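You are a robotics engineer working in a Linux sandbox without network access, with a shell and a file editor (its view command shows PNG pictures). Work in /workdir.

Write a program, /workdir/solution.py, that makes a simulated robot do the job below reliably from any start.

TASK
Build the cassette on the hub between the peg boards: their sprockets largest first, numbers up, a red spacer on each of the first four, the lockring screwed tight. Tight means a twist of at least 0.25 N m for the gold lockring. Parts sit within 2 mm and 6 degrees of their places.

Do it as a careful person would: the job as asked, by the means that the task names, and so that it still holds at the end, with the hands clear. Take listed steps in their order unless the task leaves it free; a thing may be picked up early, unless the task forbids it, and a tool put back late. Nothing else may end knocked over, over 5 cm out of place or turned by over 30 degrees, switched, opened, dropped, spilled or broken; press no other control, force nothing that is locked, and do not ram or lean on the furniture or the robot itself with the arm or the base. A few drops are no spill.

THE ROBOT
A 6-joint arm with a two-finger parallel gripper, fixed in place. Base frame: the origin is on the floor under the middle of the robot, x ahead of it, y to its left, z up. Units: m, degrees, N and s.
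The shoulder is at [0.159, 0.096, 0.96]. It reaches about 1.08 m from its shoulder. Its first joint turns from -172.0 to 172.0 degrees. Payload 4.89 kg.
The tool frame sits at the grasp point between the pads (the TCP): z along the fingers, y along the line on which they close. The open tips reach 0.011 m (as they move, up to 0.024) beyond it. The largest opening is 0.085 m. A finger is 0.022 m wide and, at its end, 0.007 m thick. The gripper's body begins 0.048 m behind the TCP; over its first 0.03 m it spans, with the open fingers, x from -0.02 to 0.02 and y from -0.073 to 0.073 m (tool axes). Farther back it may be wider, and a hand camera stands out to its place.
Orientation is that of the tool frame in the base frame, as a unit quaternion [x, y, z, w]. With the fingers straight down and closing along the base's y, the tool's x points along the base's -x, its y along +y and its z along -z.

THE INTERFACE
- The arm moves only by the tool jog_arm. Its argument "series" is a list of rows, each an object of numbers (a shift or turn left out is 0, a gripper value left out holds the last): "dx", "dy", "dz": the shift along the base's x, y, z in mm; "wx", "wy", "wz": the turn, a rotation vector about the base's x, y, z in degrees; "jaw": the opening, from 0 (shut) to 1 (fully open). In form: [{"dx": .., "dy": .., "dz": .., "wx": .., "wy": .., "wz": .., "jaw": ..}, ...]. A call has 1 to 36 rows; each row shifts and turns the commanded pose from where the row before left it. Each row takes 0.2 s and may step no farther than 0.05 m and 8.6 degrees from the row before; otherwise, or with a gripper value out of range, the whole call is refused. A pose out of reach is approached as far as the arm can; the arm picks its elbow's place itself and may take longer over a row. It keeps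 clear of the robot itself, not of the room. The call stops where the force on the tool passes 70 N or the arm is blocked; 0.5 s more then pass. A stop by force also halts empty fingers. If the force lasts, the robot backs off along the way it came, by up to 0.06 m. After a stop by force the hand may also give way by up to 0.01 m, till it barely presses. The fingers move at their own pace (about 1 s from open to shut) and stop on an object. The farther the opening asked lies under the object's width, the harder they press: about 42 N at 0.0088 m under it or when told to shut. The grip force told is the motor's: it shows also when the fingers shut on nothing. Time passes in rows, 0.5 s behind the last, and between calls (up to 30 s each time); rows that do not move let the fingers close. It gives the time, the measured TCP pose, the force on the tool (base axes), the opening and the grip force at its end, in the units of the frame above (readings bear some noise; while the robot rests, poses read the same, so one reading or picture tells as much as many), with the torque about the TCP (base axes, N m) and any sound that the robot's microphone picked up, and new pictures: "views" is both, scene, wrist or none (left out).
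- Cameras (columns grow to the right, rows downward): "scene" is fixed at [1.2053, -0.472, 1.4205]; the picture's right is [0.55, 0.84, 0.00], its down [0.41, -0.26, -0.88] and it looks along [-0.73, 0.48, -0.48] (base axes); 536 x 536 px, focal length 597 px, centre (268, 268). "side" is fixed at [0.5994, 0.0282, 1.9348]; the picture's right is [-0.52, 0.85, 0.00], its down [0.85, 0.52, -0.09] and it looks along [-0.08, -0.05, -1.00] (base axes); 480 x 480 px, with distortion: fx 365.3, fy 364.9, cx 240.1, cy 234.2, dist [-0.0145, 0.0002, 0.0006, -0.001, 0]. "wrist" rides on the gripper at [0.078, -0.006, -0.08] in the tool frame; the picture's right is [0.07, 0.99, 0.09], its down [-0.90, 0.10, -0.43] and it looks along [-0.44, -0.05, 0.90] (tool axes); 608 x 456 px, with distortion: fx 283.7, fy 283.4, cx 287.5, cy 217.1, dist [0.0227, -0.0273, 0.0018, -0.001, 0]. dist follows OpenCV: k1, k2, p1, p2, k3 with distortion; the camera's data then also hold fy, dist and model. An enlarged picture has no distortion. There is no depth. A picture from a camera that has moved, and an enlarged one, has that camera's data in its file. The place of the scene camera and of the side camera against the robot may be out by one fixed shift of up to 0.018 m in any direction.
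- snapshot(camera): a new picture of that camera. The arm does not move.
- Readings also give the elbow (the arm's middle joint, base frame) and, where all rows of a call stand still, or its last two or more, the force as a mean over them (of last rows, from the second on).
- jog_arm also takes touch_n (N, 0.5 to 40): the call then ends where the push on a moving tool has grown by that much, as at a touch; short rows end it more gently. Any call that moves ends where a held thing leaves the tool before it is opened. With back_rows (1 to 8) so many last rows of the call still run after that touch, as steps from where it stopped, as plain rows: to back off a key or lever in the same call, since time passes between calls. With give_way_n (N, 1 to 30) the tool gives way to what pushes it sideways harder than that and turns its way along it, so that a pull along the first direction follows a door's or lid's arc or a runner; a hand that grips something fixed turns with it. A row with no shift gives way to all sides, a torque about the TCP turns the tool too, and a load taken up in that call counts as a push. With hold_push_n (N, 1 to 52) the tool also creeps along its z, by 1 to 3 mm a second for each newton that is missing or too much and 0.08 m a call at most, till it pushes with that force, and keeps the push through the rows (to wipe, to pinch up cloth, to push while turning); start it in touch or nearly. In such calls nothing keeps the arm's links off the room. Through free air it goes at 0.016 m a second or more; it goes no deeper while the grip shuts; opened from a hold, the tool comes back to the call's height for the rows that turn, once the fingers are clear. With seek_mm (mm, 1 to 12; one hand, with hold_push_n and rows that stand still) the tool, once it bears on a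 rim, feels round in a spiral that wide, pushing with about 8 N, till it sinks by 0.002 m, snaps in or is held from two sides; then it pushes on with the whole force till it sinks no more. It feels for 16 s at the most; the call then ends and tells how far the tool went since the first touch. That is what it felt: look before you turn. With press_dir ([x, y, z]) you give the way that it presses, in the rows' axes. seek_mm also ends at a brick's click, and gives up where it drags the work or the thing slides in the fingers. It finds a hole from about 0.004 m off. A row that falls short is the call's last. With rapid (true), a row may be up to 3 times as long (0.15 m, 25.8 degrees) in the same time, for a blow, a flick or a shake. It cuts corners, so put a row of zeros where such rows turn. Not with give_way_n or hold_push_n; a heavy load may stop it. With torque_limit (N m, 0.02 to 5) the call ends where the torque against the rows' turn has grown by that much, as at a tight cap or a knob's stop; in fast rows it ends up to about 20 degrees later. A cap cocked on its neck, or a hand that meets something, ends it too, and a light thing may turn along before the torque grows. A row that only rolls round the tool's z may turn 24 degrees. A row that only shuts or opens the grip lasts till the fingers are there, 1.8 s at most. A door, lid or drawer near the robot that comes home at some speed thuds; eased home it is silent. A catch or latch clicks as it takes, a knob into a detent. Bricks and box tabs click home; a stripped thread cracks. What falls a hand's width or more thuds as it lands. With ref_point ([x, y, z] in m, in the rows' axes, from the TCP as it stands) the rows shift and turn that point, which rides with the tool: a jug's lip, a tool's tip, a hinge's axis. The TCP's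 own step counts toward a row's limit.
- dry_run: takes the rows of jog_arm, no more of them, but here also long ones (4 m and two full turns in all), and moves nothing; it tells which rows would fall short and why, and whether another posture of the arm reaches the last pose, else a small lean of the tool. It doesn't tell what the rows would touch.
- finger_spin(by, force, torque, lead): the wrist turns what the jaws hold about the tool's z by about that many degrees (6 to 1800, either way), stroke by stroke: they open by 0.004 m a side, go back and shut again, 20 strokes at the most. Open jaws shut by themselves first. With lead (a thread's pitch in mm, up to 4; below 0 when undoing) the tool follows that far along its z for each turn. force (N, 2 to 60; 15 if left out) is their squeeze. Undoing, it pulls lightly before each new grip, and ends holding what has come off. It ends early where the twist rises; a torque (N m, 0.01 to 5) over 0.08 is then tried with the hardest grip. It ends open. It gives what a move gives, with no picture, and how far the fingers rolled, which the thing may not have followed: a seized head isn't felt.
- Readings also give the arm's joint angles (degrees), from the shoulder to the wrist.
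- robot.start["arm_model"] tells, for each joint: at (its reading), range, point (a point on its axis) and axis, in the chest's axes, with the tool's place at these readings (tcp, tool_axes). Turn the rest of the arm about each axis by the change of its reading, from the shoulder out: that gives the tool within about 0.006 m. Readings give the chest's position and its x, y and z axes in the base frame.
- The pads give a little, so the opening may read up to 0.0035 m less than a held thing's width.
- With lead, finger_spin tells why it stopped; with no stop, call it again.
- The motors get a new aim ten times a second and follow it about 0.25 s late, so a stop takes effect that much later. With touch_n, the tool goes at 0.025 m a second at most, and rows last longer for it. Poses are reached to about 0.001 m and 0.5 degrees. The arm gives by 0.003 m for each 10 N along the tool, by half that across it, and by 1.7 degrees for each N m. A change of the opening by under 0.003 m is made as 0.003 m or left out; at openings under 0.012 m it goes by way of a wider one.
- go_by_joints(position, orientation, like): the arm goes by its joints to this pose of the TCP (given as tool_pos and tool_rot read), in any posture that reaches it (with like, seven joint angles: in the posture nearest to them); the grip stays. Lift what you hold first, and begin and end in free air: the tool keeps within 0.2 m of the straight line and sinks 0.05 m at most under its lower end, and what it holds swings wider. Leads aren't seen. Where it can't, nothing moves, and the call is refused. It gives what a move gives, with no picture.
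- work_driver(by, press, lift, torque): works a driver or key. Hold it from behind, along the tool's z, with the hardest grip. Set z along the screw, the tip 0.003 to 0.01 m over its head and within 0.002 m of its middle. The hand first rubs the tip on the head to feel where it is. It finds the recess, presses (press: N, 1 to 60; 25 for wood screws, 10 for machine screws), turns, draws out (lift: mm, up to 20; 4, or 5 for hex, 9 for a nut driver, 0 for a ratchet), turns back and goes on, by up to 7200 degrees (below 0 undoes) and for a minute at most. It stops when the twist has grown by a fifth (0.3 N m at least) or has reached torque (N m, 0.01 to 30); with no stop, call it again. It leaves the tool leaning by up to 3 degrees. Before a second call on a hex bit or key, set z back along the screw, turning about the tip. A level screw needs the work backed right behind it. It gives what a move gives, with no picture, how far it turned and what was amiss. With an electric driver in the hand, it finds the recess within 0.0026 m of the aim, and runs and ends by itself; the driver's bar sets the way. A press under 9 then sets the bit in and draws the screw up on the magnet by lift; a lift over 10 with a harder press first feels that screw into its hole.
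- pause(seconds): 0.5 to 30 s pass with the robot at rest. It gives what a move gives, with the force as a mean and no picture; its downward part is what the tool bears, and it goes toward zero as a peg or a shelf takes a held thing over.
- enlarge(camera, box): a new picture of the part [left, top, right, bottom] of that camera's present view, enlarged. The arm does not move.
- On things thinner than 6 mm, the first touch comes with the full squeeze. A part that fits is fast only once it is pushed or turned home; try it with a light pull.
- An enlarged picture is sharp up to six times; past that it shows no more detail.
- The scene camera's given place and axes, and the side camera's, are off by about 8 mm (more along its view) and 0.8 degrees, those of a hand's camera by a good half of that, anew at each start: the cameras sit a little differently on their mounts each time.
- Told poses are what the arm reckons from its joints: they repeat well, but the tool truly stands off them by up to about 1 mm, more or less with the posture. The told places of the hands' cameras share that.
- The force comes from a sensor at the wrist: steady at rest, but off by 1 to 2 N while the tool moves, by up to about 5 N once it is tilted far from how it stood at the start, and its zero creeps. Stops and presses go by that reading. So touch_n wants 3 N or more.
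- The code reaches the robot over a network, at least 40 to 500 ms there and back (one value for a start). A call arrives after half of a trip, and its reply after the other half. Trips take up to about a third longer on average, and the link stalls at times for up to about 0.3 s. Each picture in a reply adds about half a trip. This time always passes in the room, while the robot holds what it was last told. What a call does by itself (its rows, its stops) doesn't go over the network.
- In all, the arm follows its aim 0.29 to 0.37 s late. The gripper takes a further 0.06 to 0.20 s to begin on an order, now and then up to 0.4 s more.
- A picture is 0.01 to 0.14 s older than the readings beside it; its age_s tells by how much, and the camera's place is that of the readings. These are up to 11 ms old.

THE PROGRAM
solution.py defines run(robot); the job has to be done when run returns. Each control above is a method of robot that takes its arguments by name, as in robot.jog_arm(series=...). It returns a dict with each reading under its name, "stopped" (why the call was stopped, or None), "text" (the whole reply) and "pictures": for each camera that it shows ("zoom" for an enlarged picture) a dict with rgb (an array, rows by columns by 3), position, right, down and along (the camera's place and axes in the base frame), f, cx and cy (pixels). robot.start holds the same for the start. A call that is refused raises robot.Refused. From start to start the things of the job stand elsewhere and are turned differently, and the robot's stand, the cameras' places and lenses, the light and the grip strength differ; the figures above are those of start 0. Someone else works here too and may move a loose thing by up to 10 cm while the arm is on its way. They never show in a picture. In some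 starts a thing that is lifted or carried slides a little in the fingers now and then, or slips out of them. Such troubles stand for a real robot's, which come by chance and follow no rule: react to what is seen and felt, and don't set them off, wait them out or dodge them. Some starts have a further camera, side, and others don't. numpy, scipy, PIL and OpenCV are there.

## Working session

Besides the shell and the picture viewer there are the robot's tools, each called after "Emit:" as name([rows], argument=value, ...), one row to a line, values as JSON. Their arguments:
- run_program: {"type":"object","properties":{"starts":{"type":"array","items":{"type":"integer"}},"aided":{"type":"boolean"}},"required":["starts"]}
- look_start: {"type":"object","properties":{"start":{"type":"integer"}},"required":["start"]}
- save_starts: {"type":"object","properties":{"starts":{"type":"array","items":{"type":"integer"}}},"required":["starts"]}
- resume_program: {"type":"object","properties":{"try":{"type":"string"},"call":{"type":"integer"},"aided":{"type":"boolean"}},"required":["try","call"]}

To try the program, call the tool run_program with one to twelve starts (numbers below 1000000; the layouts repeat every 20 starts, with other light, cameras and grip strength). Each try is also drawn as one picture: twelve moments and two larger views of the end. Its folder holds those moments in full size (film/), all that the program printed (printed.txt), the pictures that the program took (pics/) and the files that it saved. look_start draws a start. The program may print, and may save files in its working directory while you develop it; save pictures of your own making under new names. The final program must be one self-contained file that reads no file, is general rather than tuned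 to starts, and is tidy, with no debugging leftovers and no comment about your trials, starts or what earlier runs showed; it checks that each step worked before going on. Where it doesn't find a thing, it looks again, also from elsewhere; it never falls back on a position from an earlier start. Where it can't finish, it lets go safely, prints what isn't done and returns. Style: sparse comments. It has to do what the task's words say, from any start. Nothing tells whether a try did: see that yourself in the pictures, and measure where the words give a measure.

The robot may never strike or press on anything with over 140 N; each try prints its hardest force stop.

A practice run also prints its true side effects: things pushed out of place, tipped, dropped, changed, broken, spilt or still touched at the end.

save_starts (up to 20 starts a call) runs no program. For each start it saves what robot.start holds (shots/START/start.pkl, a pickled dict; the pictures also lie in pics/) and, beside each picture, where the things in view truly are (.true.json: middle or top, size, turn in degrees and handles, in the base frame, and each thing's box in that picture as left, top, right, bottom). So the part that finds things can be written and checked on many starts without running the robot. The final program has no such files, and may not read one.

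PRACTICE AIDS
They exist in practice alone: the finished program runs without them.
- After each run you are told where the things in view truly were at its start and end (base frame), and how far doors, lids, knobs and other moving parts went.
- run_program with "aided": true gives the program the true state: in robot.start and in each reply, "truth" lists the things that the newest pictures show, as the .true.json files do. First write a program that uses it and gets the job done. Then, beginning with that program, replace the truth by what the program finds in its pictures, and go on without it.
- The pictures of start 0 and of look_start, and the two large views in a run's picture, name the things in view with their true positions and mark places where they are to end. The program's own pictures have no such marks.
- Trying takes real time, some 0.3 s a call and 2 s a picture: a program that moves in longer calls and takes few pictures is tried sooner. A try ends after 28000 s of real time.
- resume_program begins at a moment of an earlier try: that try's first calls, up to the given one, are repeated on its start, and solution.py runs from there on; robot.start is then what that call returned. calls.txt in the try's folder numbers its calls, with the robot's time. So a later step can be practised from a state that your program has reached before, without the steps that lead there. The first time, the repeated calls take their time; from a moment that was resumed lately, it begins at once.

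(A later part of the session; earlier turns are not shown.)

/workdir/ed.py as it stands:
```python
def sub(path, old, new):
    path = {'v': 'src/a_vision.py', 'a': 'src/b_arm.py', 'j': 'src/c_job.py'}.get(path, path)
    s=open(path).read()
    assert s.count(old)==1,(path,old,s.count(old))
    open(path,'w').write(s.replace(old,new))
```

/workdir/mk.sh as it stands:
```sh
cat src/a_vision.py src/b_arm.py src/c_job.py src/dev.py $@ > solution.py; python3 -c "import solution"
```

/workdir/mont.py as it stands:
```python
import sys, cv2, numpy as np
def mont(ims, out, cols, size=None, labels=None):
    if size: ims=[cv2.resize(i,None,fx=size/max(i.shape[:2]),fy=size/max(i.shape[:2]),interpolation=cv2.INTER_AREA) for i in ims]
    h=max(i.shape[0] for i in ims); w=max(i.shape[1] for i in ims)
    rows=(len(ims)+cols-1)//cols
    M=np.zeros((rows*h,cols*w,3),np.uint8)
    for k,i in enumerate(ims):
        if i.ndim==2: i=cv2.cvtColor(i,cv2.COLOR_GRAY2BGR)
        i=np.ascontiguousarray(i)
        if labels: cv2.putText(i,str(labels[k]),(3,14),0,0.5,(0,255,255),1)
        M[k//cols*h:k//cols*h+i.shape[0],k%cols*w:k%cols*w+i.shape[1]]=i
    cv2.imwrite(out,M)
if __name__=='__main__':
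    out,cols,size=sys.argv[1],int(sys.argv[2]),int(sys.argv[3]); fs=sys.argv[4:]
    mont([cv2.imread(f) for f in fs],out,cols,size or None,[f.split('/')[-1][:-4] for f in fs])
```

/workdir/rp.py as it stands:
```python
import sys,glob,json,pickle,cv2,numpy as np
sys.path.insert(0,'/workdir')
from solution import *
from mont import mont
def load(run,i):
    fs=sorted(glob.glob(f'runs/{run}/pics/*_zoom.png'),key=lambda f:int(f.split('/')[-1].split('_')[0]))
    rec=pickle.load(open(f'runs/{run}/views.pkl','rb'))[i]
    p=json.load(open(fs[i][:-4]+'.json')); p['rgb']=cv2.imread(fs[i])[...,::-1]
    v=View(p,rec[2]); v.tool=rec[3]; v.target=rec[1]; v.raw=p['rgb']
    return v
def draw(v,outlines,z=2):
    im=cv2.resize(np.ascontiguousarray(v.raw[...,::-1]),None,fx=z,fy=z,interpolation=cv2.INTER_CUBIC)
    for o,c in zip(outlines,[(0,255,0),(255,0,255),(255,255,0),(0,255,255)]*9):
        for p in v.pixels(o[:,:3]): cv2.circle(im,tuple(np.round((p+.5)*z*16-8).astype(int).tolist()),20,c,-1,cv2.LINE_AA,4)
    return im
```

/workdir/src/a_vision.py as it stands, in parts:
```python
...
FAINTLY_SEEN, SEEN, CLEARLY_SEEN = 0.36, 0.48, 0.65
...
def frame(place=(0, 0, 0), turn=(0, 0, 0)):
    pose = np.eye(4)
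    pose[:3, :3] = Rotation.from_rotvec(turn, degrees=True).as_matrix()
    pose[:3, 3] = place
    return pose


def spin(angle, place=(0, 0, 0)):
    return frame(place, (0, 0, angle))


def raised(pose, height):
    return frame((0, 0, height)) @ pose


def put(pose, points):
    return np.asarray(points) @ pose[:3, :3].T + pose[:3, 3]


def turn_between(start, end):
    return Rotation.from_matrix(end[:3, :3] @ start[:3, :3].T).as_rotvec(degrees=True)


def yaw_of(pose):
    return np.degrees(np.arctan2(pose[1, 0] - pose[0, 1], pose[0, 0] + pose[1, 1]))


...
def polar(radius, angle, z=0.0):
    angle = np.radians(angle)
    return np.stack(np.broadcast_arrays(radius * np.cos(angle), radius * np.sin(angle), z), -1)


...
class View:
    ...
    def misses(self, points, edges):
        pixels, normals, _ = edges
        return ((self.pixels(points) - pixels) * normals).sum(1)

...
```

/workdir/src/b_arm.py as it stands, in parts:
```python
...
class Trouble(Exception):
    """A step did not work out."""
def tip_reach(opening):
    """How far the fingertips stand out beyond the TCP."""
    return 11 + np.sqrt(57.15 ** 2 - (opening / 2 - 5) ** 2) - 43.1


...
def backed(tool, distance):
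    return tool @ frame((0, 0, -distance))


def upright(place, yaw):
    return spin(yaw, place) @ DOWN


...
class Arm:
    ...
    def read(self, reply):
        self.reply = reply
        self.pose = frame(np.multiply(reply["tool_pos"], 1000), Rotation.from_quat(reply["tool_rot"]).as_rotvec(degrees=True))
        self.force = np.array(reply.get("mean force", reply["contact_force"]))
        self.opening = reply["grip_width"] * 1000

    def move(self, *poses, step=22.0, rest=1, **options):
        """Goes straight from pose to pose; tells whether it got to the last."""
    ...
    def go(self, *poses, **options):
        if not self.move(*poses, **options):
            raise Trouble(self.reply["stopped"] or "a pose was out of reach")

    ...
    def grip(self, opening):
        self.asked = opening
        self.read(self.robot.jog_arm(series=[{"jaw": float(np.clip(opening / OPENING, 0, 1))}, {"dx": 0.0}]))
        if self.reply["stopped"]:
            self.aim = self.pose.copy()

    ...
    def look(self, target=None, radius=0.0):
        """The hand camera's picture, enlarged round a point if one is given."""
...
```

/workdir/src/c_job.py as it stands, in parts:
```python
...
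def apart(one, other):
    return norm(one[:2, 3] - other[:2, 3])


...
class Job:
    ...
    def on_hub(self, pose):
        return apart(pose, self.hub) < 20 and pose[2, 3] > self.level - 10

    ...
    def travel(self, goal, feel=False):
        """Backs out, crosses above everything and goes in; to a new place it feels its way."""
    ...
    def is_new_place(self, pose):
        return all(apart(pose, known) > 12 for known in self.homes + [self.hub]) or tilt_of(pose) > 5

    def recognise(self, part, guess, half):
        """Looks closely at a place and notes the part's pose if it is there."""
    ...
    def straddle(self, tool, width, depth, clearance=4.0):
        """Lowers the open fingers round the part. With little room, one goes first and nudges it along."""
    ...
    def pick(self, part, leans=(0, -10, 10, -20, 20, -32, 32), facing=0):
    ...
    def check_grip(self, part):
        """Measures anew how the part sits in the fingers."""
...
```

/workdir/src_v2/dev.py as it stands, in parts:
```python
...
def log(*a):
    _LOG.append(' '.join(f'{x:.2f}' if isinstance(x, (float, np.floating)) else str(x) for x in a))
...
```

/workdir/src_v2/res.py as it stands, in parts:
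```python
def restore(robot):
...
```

View /workdir/view/a.png

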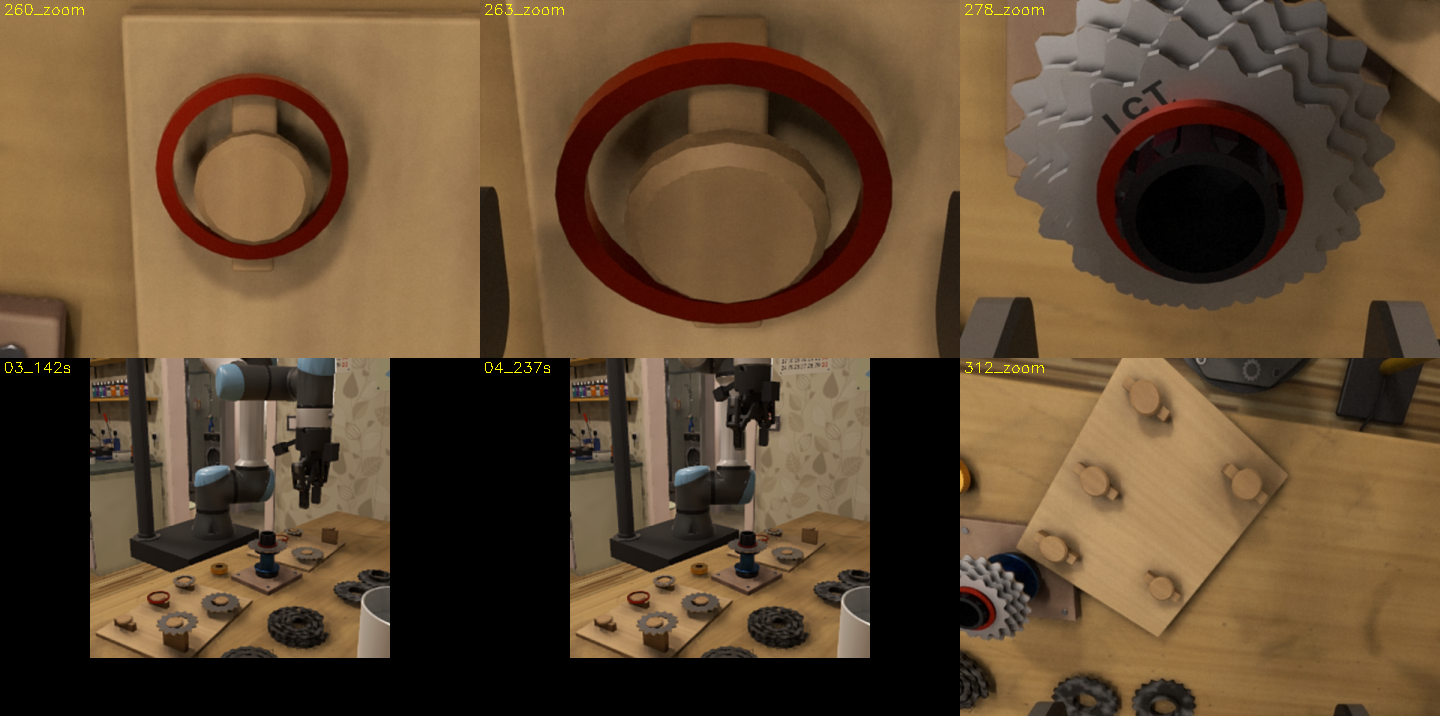

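```bash
cd /workdir && awk '$2>518 && $2<534' runs/020_start31/calls.txt; python3 resume.py 020_start31 75; cat > bm.py <<'E'
import re,glob,sys,numpy as np
for f in sorted(sum([glob.glob(f'runs/{a}_start*/log.txt') for a in sys.argv[1:]],[])):
    out=[];first=False
    for l in open(f):
        if l.startswith(('DONE','inventory')): first=True
        elif first and ' seen ' in l:
            first=False; A=[np.array(a.split(),float) for a in re.findall(r'\[([-\d. e+]*)\]',l)]
            if np.hypot(*A[1][:2])>1.8: out.append(f'{l[:3]}{A[1][:2].round().astype(int).tolist()}')
    if out: print(f.split('/')[1],*out)
E
python3 bm.py 009 019
```

```text
225 520.9 s jog_arm
226 521.0 s enlarge
227 522.6 s jog_arm
228 524.0 s jog_arm
229 526.1 s jog_arm
230 527.8 s jog_arm
231 529.2 s jog_arm
232 532.6 s jog_arm
233 532.8 s enlarge
226 521.0 s enlarge
009_start18 17T[0, -2]
009_start5 spa[1, -2] spa[0, -2] 15T[1, -3]
009_start6 spa[11, 3]
019_start41 13T[-6, 4]
019_start45 spa[0, -2] spa[0, -2] 15T[1, -2]
019_start51 13T[-2, -10]
```

```bash
cd /workdir && cat > src/exp.py <<'E'

def _run(robot):
    j = restore(robot); arm = j.arm
    for k in range(6):
        arm.move(rest=3)
        print(np.round(arm.pose[:3, 3], 1), arm.force, arm.reply['torque'], arm.opening, arm.reply['joint angles'])
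        arm.look(put(arm.pose, (0, 0, 20)), 50)
        arm.move(raised(arm.aim, 6), step=3, rest=0)
E
sh mk.sh src/res.py src/exp.py
```

```text
(no output)
```

Emit:
resume_program(try="020_start31", call=231)

```text
start 31: the program ran to its end; ended at 547 s after 19 calls; force stops 0; side effects: cassette ring1 is still touched; picture: runs/021_start31/film.png
truly, at the start (base frame, m): twenty-one tooth sprocket middle [0.513, -0.048, 0.921], turned 97.0 degrees; red cassette spacer middle [0.413, -0.125, 0.896], turned 95.0 degrees; nineteen tooth sprocket middle [0.515, -0.173, 0.895], turned -92.0 degrees; red cassette spacer middle [0.41, -0.203, 0.896], turned 101.0 degrees; seventeen tooth sprocket middle [0.507, -0.466, 0.895], turned -85.0 degrees; red cassette spacer middle [0.428, -0.604, 0.896], turned -93.0 degrees; fifteen tooth sprocket middle [0.528, -0.583, 0.921], turned -64.0 degrees; red cassette spacer middle [0.41, -0.522, 0.896], turned 116.0 degrees; thirteen tooth sprocket middle [0.407, -0.053, 0.895], turned 98.0 degrees; eleven tooth sprocket middle [0.4, -0.451, 0.897], turned 90.0 degrees; gold lockring middle [0.399, -0.348, 0.882], turned 179.0 degrees; peg board middle [0.462, -0.122, 0.899], turned -88.0 degrees; rim gauge arm middle [0.74, -0.02, 1.012], turned to 60.0 degrees (shut 0.0, open 60.0); greasy cog middle [0.668, -0.262, 0.88], turned -166.0 degrees; greasy cog middle [0.678, -0.163, 0.88], turned 174.0 degrees; greasy chain middle [0.636, -0.427, 0.881], turned 38.0 degrees
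truly, at the end (base frame, m): twenty-one tooth sprocket middle [0.493, -0.305, 0.949], turned 104.0 degrees; red cassette spacer middle [0.493, -0.306, 0.961], turned 19.0 degrees; nineteen tooth sprocket middle [0.493, -0.305, 0.954], turned -96.0 degrees; red cassette spacer middle [0.405, -0.202, 0.943], turned 100.0 degrees; seventeen tooth sprocket middle [0.493, -0.306, 0.959], turned -56.0 degrees; red cassette spacer middle [0.493, -0.305, 0.951], turned -94.0 degrees; fifteen tooth sprocket middle [0.493, -0.306, 0.964], turned -55.0 degrees; red cassette spacer middle [0.493, -0.305, 0.956], turned 114.0 degrees; thirteen tooth sprocket middle [0.406, -0.052, 0.895], turned 96.0 degrees; eleven tooth sprocket middle [0.4, -0.451, 0.897], turned 90.0 degrees; gold lockring middle [0.399, -0.348, 0.882], turned 179.0 degrees; peg board middle [0.459, -0.124, 0.899], turned -89.0 degrees; greasy cog middle [0.668, -0.262, 0.88], turned -166.0 degrees; greasy cog middle [0.678, -0.163, 0.88], turned 174.0 degrees; greasy chain middle [0.636, -0.427, 0.881], turned 38.0 degrees; peg board middle [0.464, -0.521, 0.899], turned -81.0 degrees
truly, parts that move: rim gauge arm turns from 0 (shut) to 60 (open) degrees: 60 at the start, 60 to 60 on the way, 60 at the end; bare wheel turns from 0 (shut) to 360 (open) degrees: -0 at the start, -0 to -0 on the way, -0 at the end; wax pot switch turns from -24 (shut) to 24 (open) degrees: -24 at the start, -24 to -24 on the way, -24 at the end
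[ 405.2 -202.2  923.7] [-0.5   0.19 -1.84] [-0.04, -0.03, 0.06] 39.199999999999996 [-50.5, -7.2, 0.0, 130.8, 124.2, 89.2, -50.6]
[ 405.2 -202.1  930.1] [-0.24  0.53 -1.66] [-0.06, -0.04, -0.01] 39.199999999999996 [-50.5, -7.8, 0.0, 130.2, 123.0, 89.1, -50.5]
[ 405.4 -202.2  935.8] [ 0.14  0.28 -0.78] [-0.07, -0.01, -0.01] 39.199999999999996 [-50.5, -8.4, 0.0, 129.7, 121.9, 89.1, -50.5]
[ 405.3 -202.1  941.7] [-0.4  -0.37 -1.11] [0.09, -0.07, -0.02] 39.199999999999996 [-50.5, -8.9, 0.0, 129.1, 120.8, 89.1, -50.5]
[ 405.3 -202.1  947.9] [ 0.1   0.59 -1.27] [-0.11, 0.03, -0.01] 39.199999999999996 [-50.5, -9.4, 0.0, 128.5, 119.7, 89.1, -50.5]
[ 405.2 -202.3  953.8] [-0.09  0.03 -0.48] [0.02, 0.01, -0.02] 39.199999999999996 [-50.5, -9.9, 0.0, 127.9, 118.6, 89.1, -50.5]
```

```bash
cd /workdir && python3 mont.py view/a.png 3 420 $(ls runs/021_start31/pics/*_zoom.png | sed -n '1,3p')
```

```text
(no output)
```

View /workdir/view/a.png

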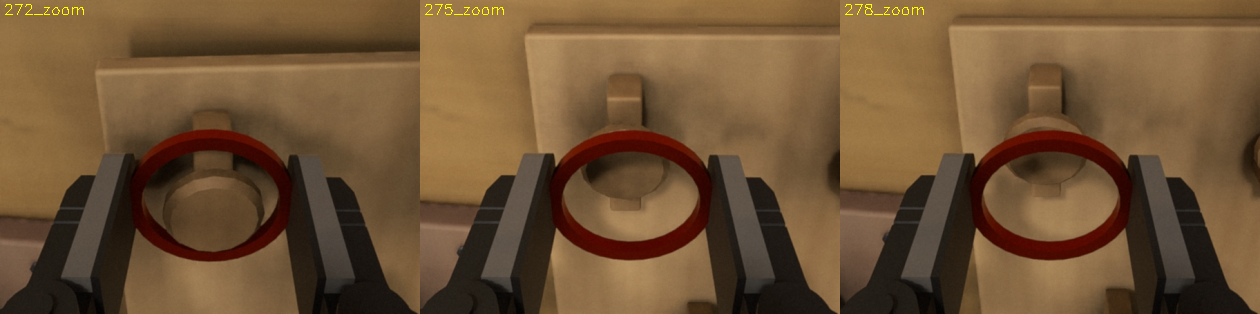

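```bash
cd /workdir && cat > src/exp.py <<'E'

def _run(robot):
    j = restore(robot); arm = j.arm
    part = j.waiting[0]
    def weigh():
        arm.read(robot.pause(seconds=1.5)); arm.read(robot.pause(seconds=1)); return arm.force[2]
    print('hanging', weigh(), weigh()); arm.look(put(arm.pose, (0, 0, 20)), 50)
    arm.move(raised(arm.aim, -12), step=3, rest=2); arm.grip(49); print('free', weigh())
    part.pose = frame((405.55, -202.21, 896.93))
    for depth, dx, yaw in ((8, 0, 0), (4.5, 0, 0), (12, 0, 0), (8, 0, 15), (8, 0, -15), (8, 4, 0), (8, 0, 0)):
        arm.go(upright(part.pose[:3, 3] + [0, 0, tip_reach(40) + 8], 0), step=5, rest=2)
        j.recognise(part, part.pose, 5)
        tool = upright(part.pose[:3, 3] + [dx, 0, tip_reach(40) - depth], yaw)
        j.straddle(tool, 40, depth); a = weigh()
        arm.grip(26); b = weigh()
        arm.go(raised(arm.aim, 10), step=4, rest=0); c = weigh()
        arm.look(put(arm.pose, (0, 0, 20)), 50)
        print(depth, dx, yaw, np.round(part.pose[:3, 3], 1), 'open', a, 'shut', b, 'up', c, round(arm.opening, 1))
        arm.go(raised(arm.aim, -10), step=3, rest=1); arm.grip(49)
E
sh mk.sh src/res.py src/exp.py
```

```text
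(no output)
```

Emit:
resume_program(try="020_start31", call=231)

```text
start 31: the program ran to its end; ended at 716 s after 115 calls; force stops 0; side effects: the hand isn't clear of cassette ring1; picture: runs/022_start31/film.png
truly, at the start (base frame, m): twenty-one tooth sprocket middle [0.513, -0.048, 0.921], turned 97.0 degrees; red cassette spacer middle [0.413, -0.125, 0.896], turned 95.0 degrees; nineteen tooth sprocket middle [0.515, -0.173, 0.895], turned -92.0 degrees; red cassette spacer middle [0.41, -0.203, 0.896], turned 101.0 degrees; seventeen tooth sprocket middle [0.507, -0.466, 0.895], turned -85.0 degrees; red cassette spacer middle [0.428, -0.604, 0.896], turned -93.0 degrees; fifteen tooth sprocket middle [0.528, -0.583, 0.921], turned -64.0 degrees; red cassette spacer middle [0.41, -0.522, 0.896], turned 116.0 degrees; thirteen tooth sprocket middle [0.407, -0.053, 0.895], turned 98.0 degrees; eleven tooth sprocket middle [0.4, -0.451, 0.897], turned 90.0 degrees; gold lockring middle [0.399, -0.348, 0.882], turned 179.0 degrees; peg board middle [0.462, -0.122, 0.899], turned -88.0 degrees; rim gauge arm middle [0.74, -0.02, 1.012], turned to 60.0 degrees (shut 0.0, open 60.0); greasy cog middle [0.668, -0.262, 0.88], turned -166.0 degrees; greasy cog middle [0.678, -0.163, 0.88], turned 174.0 degrees; greasy chain middle [0.636, -0.427, 0.881], turned 38.0 degrees
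truly, at the end (base frame, m): twenty-one tooth sprocket middle [0.493, -0.305, 0.949], turned 104.0 degrees; nineteen tooth sprocket middle [0.493, -0.305, 0.954], turned -96.0 degrees; red cassette spacer middle [0.406, -0.202, 0.896], turned 101.0 degrees; seventeen tooth sprocket middle [0.493, -0.306, 0.959], turned -56.0 degrees; fifteen tooth sprocket middle [0.493, -0.306, 0.964], turned -55.0 degrees; thirteen tooth sprocket middle [0.406, -0.053, 0.895], turned 97.0 degrees; eleven tooth sprocket middle [0.4, -0.451, 0.897], turned 90.0 degrees; gold lockring middle [0.399, -0.348, 0.882], turned 179.0 degrees; peg board middle [0.459, -0.123, 0.899], turned -89.0 degrees; greasy cog middle [0.668, -0.262, 0.88], turned -166.0 degrees; greasy cog middle [0.678, -0.163, 0.88], turned 174.0 degrees; greasy chain middle [0.636, -0.427, 0.881], turned 38.0 degrees; peg board middle [0.464, -0.521, 0.899], turned -81.0 degrees; rim gauge arm middle [0.74, -0.02, 1.012], turned to 60.0 degrees (shut 0.0, open 60.0); bare chain middle [0.639, -0.561, 0.881], turned -116.0 degrees
truly, parts that move: rim gauge arm turns from 0 (shut) to 60 (open) degrees: 60 at the start, 60 to 60 on the way, 60 at the end
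hanging -1.85 -0.61
free -0.51
8 0 0 [ 405.8 -202.3  897.3] open -0.75 shut -0.86 up -1.0 38.9
4.5 0 0 [ 406.2 -202.5  897.1] open -0.96 shut -0.59 up -1.04 39.2
12 0 0 [ 406.4 -202.1  897.2] open -0.25 shut 0.18 up -1.21 38.9
8 0 15 [ 406.6 -202.3  897.3] open -0.97 shut -0.47 up -1.35 39.6
8 0 -15 [ 406.2 -202.4  897. ] open -0.91 shut -0.6 up -0.77 39.6
8 4 0 [ 406.6 -203.1  897.2] open -0.6 shut -0.17 up -1.04 38.9
8 0 0 [ 406.6 -203.2  897.3] open -0.77 shut -0.44 up -1.46 38.9
```

```bash
cd /workdir && python3 mont.py view/a.png 4 360 $(ls runs/022_start31/pics/*_zoom.png | sed -n '1~2p')
```

```text
(no output)
```

View /workdir/view/a.png

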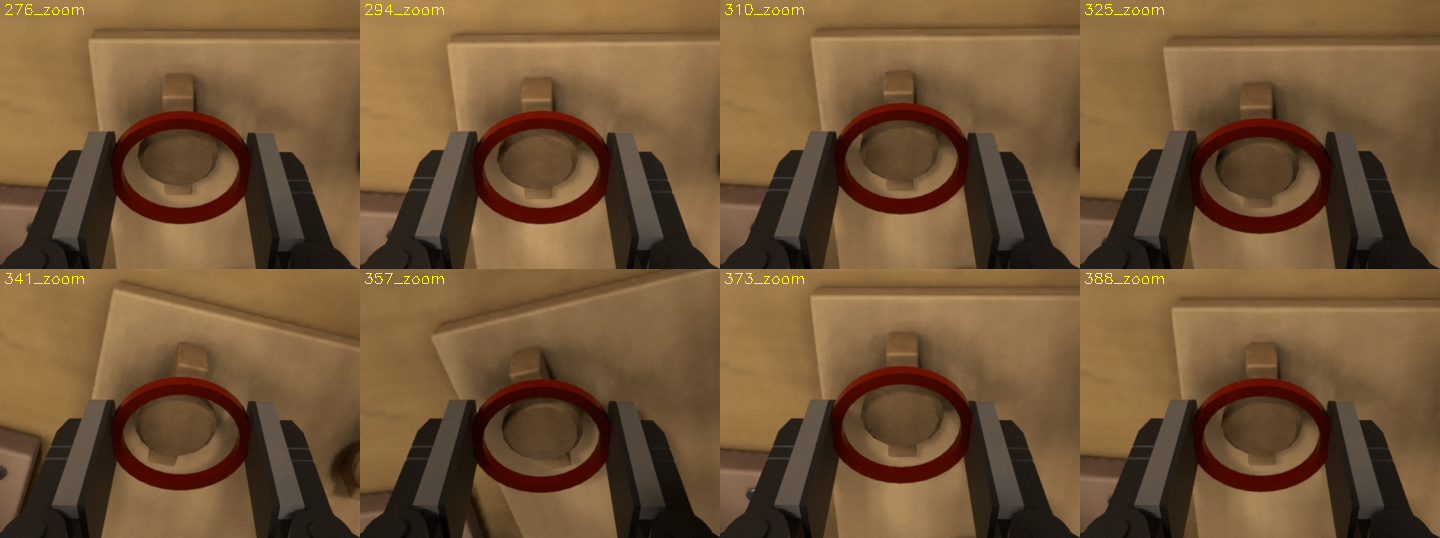

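```bash
cd /workdir && python3 - <<'E'
from ed import sub
sub('j','''        self.misses.append(tool)
        arm.grip(width + 9)
        self.travel(backed(tool, depth + clearance + 4), self.is_new_place(before) or shallow)
''','''        astray = self.is_new_place(before)
        if astray:
            self.misses.append(tool)
        arm.grip(width + 9)
        self.travel(backed(tool, depth + clearance + 4), astray or shallow)
''')
sub('j','''            self.misses.pop()
            raise''','''            raise''')
sub('j','''        if self.on_hub(part.pose):
            level = spin(yaw_of(part.pose), (*self.hub[:2, 3], part.pose[2, 3] + 2)) @ inv(self.held)
            arm.go(level, raised(level, max(0, self.hub[2, 3] - part.pose[2, 3]) + 12), step=1.5, touch_n=15)
        else:
            arm.go(raised(arm.aim, 12), step=4, rest=0)
        self.misses.pop()
''','''        self.lift(part)
        self.check_grip(part)

    def lift(self, part):
        arm = self.arm
        if self.on_hub(part.pose):
            level = spin(yaw_of(part.pose), (*self.hub[:2, 3], part.pose[2, 3] + 2)) @ inv(self.held)
            way = [level, raised(level, max(0, self.hub[2, 3] - part.pose[2, 3]) + 12)]
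        elif self.is_new_place(part.pose) or part.kind == "lockring":
            way = [raised(arm.aim, 14)]
        else:
            # A small circle frees the bore from the peg, or it could drag the loose board along.
            way = [frame(polar(2.2, angle, 1)) @ arm.aim for angle in range(0, 361, 36)]
            way += [raised(arm.aim, height) for height in (1, 14)]
        arm.go(*way, step=1.5, rest=2, touch_n=15)
''')
sub('j','''        if support < SEEN:
            raise Trouble(f"the {part.name} is not seen in the fingers")
        self.held, part.pose = inv(arm.pose) @ pose, pose
''','''        if support < SEEN or held[2, 3] > tip_reach(arm.opening) + 3:
            raise Trouble(f"the {part.name} is not seen in the fingers")
        self.held, part.pose = held, pose
''')
sub('j','        new = inv(arm.pose) @ pose\n','        held = inv(arm.pose) @ pose\n')
sub('j','new[:3, 3] - self.held[:3, 3], turn_between(self.held, new)','held[:3, 3] - self.held[:3, 3], turn_between(self.held, held)')
sub('j','''            self.travel(raised(self.origin, 14), feel=True)
''','''            if apart(arm.aim, self.origin) > 5:
                self.travel(raised(self.origin, part.radius + 10), feel=True)
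''')
sub('j','''            self.pick(part, (62,),''','''            self.misses = []
            self.pick(part, (62,),''')
E
cat > src/exp.py <<'E'

def _run(robot):
    j = restore(robot); arm = j.arm
    part = j.waiting[0]
    robot.pause(seconds=3)
    arm.move(raised(arm.aim, -12), step=3, rest=2); arm.grip(49)
    part.pose = frame((405.55, -202.21, 896.93))
    for k in range(16):
        arm.go(upright(part.pose[:3, 3] + [0, 0, tip_reach(40) + 8], 0), step=5, rest=2)
        j.recognise(part, part.pose, 8); j.homes.append(part.pose)
        tool = upright(part.pose[:3, 3] + [0, 0, tip_reach(40) - 8], 0)
        j.straddle(tool, 40, 8)
        arm.grip(26)
        arm.go(frame((-2.8 if k % 2 == 0 else -1.2, -0.5, 0)) @ arm.aim, step=1, rest=2); f = arm.force; low = arm.aim
        if k % 2: j.lift(part)
        else: arm.go(raised(arm.aim, 14), step=4, rest=2)
        arm.look(put(arm.pose, (0, 0, 20)), 50)
        print('circle' if k % 2 else 'plain', np.round(f, 1), np.round(arm.force, 1))
        robot.pause(seconds=3)
        arm.go(frame((0.5, 0, 0)) @ low, step=3, rest=1); arm.grip(49)
E
sh mk.sh src/res.py src/exp.py
```

```text
(no output)
```

Emit:
resume_program(try="020_start31", call=231)

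```text
start 31: the program ran to its end; ended at 871 s after 180 calls; force stops 0; side effects: the hand isn't clear of cassette ring1; picture: runs/023_start31/film.png
truly, at the start (base frame, m): twenty-one tooth sprocket middle [0.513, -0.048, 0.921], turned 97.0 degrees; red cassette spacer middle [0.413, -0.125, 0.896], turned 95.0 degrees; nineteen tooth sprocket middle [0.515, -0.173, 0.895], turned -92.0 degrees; red cassette spacer middle [0.41, -0.203, 0.896], turned 101.0 degrees; seventeen tooth sprocket middle [0.507, -0.466, 0.895], turned -85.0 degrees; red cassette spacer middle [0.428, -0.604, 0.896], turned -93.0 degrees; fifteen tooth sprocket middle [0.528, -0.583, 0.921], turned -64.0 degrees; red cassette spacer middle [0.41, -0.522, 0.896], turned 116.0 degrees; thirteen tooth sprocket middle [0.407, -0.053, 0.895], turned 98.0 degrees; eleven tooth sprocket middle [0.4, -0.451, 0.897], turned 90.0 degrees; gold lockring middle [0.399, -0.348, 0.882], turned 179.0 degrees; peg board middle [0.462, -0.122, 0.899], turned -88.0 degrees; rim gauge arm middle [0.74, -0.02, 1.012], turned to 60.0 degrees (shut 0.0, open 60.0); greasy cog middle [0.668, -0.262, 0.88], turned -166.0 degrees; greasy cog middle [0.678, -0.163, 0.88], turned 174.0 degrees; greasy chain middle [0.636, -0.427, 0.881], turned 38.0 degrees
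truly, at the end (base frame, m): twenty-one tooth sprocket middle [0.493, -0.305, 0.949], turned 104.0 degrees; nineteen tooth sprocket middle [0.493, -0.305, 0.954], turned -96.0 degrees; red cassette spacer middle [0.379, -0.21, 0.896], turned 105.0 degrees; seventeen tooth sprocket middle [0.493, -0.306, 0.959], turned -56.0 degrees; fifteen tooth sprocket middle [0.493, -0.306, 0.964], turned -55.0 degrees; thirteen tooth sprocket middle [0.396, -0.06, 0.895], turned 90.0 degrees; eleven tooth sprocket middle [0.4, -0.451, 0.897], turned 90.0 degrees; gold lockring middle [0.399, -0.348, 0.882], turned 179.0 degrees; peg board middle [0.439, -0.136, 0.899], turned -96.0 degrees; greasy cog middle [0.668, -0.262, 0.88], turned -166.0 degrees; greasy cog middle [0.678, -0.163, 0.88], turned 174.0 degrees; peg board middle [0.464, -0.521, 0.899], turned -81.0 degrees; greasy chain middle [0.636, -0.427, 0.881], turned 38.0 degrees; spares fourth drawer middle [0.627, -0.057, 0.611], slid to 0.0 (shut 0.0, open 0.42); rim gauge arm middle [0.74, -0.02, 1.012], turned to 60.0 degrees (shut 0.0, open 60.0); bare chain middle [0.639, -0.561, 0.881], turned -116.0 degrees
truly, parts that move: rim gauge arm turns from 0 (shut) to 60 (open) degrees: 60 at the start, 60 to 60 on the way, 60 at the end; spares fourth drawer slides from 0 (shut) to 420 (open) mm: 0 at the start, 0 to 0 on the way, 0 at the end
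plain [ 0.8  0.7 -0.6] [ 0.2  0.3 -0.6]
circle [ 0.3  0.3 -0.4] [ 0.3 -0.1 -1.2]
plain [ 0.6  0.9 -0.8] [ 0.   0.3 -0.6]
circle [ 0.2  0.6 -0.6] [-0.3  0.7 -0.9]
plain [ 0.5 -0.2 -0.6] [ 0.3 -0.1 -0.6]
circle [ 0.8  1.2 -0.6] [-0.1  0.4 -1.3]
plain [ 0.2 -0.1 -0.6] [-0.4  0.2 -1.2]
circle [ 0.3  0.5 -0.4] [-0.4  0.3 -1.2]
plain [-0.2  0.7 -1. ] [-0.3  0.  -1. ]
circle [-0.3  0.5 -0.6] [-0.7  0.6 -1.1]
plain [-0.2  0.4 -0.5] [-0.1  0.4 -1. ]
circle [ 0.5  1.1 -1. ] [ 0.1  0.4 -1.2]
plain [ 0.7  0.8 -0.4] [ 0.2  0.8 -0.9]
circle [ 0.9  1.2 -0.5] [-0.   0.8 -1.2]
plain [ 0.7  0.9 -0.8] [ 0.5  0.4 -1. ]
circle [ 0.2  0.6 -1.1] [ 0.1  0.4 -1.2]
```

```bash
cd /workdir && python3 mont.py view/a.png 4 300 $(ls runs/023_start31/pics/*_zoom.png | sed -n '2~2p')
```

```text
(no output)
```

View /workdir/view/a.png

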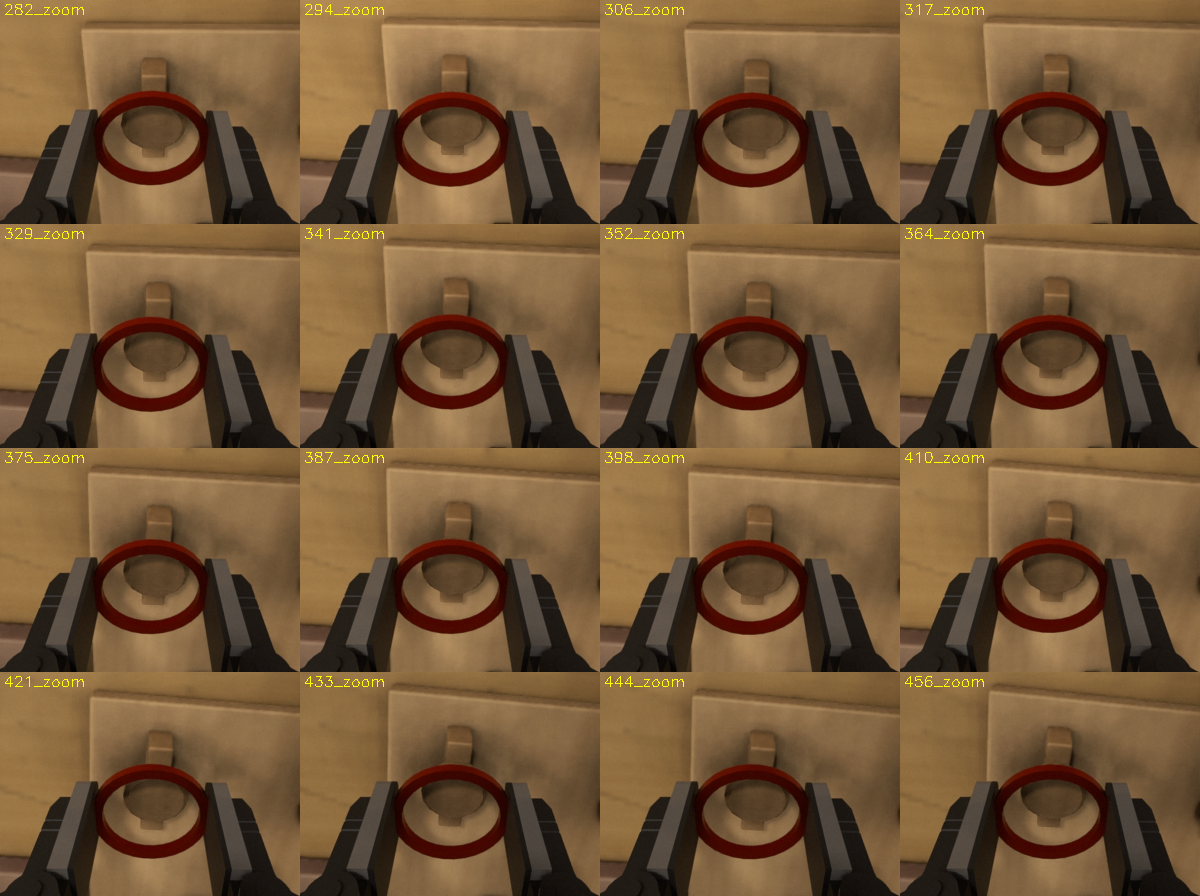

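```bash
cd /workdir && cat > src/exp.py <<'E'

def _run(robot):
    j = restore(robot); arm = j.arm
    part = j.waiting[0]
    part.pose = frame((405.55, -202.21, 896.93))
    arm.look(put(arm.pose, (0, 0, 20)), 50)
    j.lift(part)
    arm.look(put(arm.pose, (0, 0, 20)), 50); print(arm.force)
    arm.go(raised(arm.aim, 80), rest=2)
    arm.look(put(arm.pose, (0, 0, 60)), 80); print(arm.force, 'thud' in arm.reply['text'])
E
sh mk.sh src/res.py src/exp.py
```

```text
(no output)
```

Emit:
resume_program(try="020_start31", call=230)

```text
start 31: the program ran to its end; ended at 537 s after 6 calls; force stops 0; side effects: cassette ring1 is still touched; picture: runs/024_start31/film.png
truly, at the start (base frame, m): twenty-one tooth sprocket middle [0.513, -0.048, 0.921], turned 97.0 degrees; red cassette spacer middle [0.413, -0.125, 0.896], turned 95.0 degrees; nineteen tooth sprocket middle [0.515, -0.173, 0.895], turned -92.0 degrees; red cassette spacer middle [0.41, -0.203, 0.896], turned 101.0 degrees; seventeen tooth sprocket middle [0.507, -0.466, 0.895], turned -85.0 degrees; red cassette spacer middle [0.428, -0.604, 0.896], turned -93.0 degrees; fifteen tooth sprocket middle [0.528, -0.583, 0.921], turned -64.0 degrees; red cassette spacer middle [0.41, -0.522, 0.896], turned 116.0 degrees; thirteen tooth sprocket middle [0.407, -0.053, 0.895], turned 98.0 degrees; eleven tooth sprocket middle [0.4, -0.451, 0.897], turned 90.0 degrees; gold lockring middle [0.399, -0.348, 0.882], turned 179.0 degrees; peg board middle [0.462, -0.122, 0.899], turned -88.0 degrees; rim gauge arm middle [0.74, -0.02, 1.012], turned to 60.0 degrees (shut 0.0, open 60.0); greasy cog middle [0.668, -0.262, 0.88], turned -166.0 degrees; greasy cog middle [0.678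, -0.163, 0.88], turned 174.0 degrees; greasy chain middle [0.636, -0.427, 0.881], turned 38.0 degrees
truly, at the end (base frame, m): twenty-one tooth sprocket middle [0.493, -0.305, 0.949], turned 104.0 degrees; red cassette spacer middle [0.493, -0.306, 0.961], turned 19.0 degrees; nineteen tooth sprocket middle [0.493, -0.305, 0.954], turned -96.0 degrees; red cassette spacer middle [0.406, -0.202, 0.989], turned 100.0 degrees; seventeen tooth sprocket middle [0.493, -0.306, 0.959], turned -56.0 degrees; red cassette spacer middle [0.493, -0.305, 0.951], turned -94.0 degrees; fifteen tooth sprocket middle [0.493, -0.306, 0.964], turned -55.0 degrees; red cassette spacer middle [0.493, -0.305, 0.956], turned 114.0 degrees; thirteen tooth sprocket middle [0.405, -0.053, 0.895], turned 97.0 degrees; eleven tooth sprocket middle [0.4, -0.451, 0.897], turned 90.0 degrees; gold lockring middle [0.399, -0.348, 0.882], turned 179.0 degrees; peg board middle [0.458, -0.123, 0.899], turned -89.0 degrees; greasy cog middle [0.668, -0.262, 0.88], turned -166.0 degrees; greasy cog middle [0.678, -0.163, 0.88], turned 174.0 degrees; greasy chain middle [0.636, -0.427, 0.881], turned 38.0 degrees; peg board middle [0.464, -0.521, 0.899], turned -81.0 degrees
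truly, parts that move: rim gauge arm turns from 0 (shut) to 60 (open) degrees: 60 at the start, 60 to 60 on the way, 60 at the end; bare wheel turns from 0 (shut) to 360 (open) degrees: -0 at the start, -0 to -0 on the way, -0 at the end; wax pot switch turns from -24 (shut) to 24 (open) degrees: -24 at the start, -24 to -24 on the way, -24 at the end
[ 0.36  0.07 -1.06]
[ 0.13  0.51 -0.71] False
```

```bash
cd /workdir && z(){ ls runs/$1/pics/*_zoom.png | sort -t/ -k4 -n | sed -n "$(($2+1))p"; }; for r in 019_start51 020_start31; do grep -B1 -E "spacer seen.*\[ 4[01][0-9.]+ +-20" runs/$r/log.txt | grep -oE "view [0-9]+|seen [^o]*" | tr '\n' ' '; echo; done; grep -c thud runs/019_start51/log.txt runs/009_start6/log.txt; python3 mont.py view/a.png 3 400 $(ls runs/024_start31/pics/*_zoom.png)
```

```text
view 20 seen 0.95 [ 410.4  -203.82  895.9 ]  view 59 seen 0.84 [ 410.04 -203.32  896.31]  view 60 seen 0.79 [ 409.99 -203.49  897.2 ]  
view 21 seen 0.92 [ 411.02 -204.48  896.1 ]  view 74 seen 0.81 [ 405.82 -202.21  896.44]  view 75 seen 0.76 [ 405.55 -202.21  896.93]  
runs/019_start51/log.txt:0
runs/009_start6/log.txt:0
```

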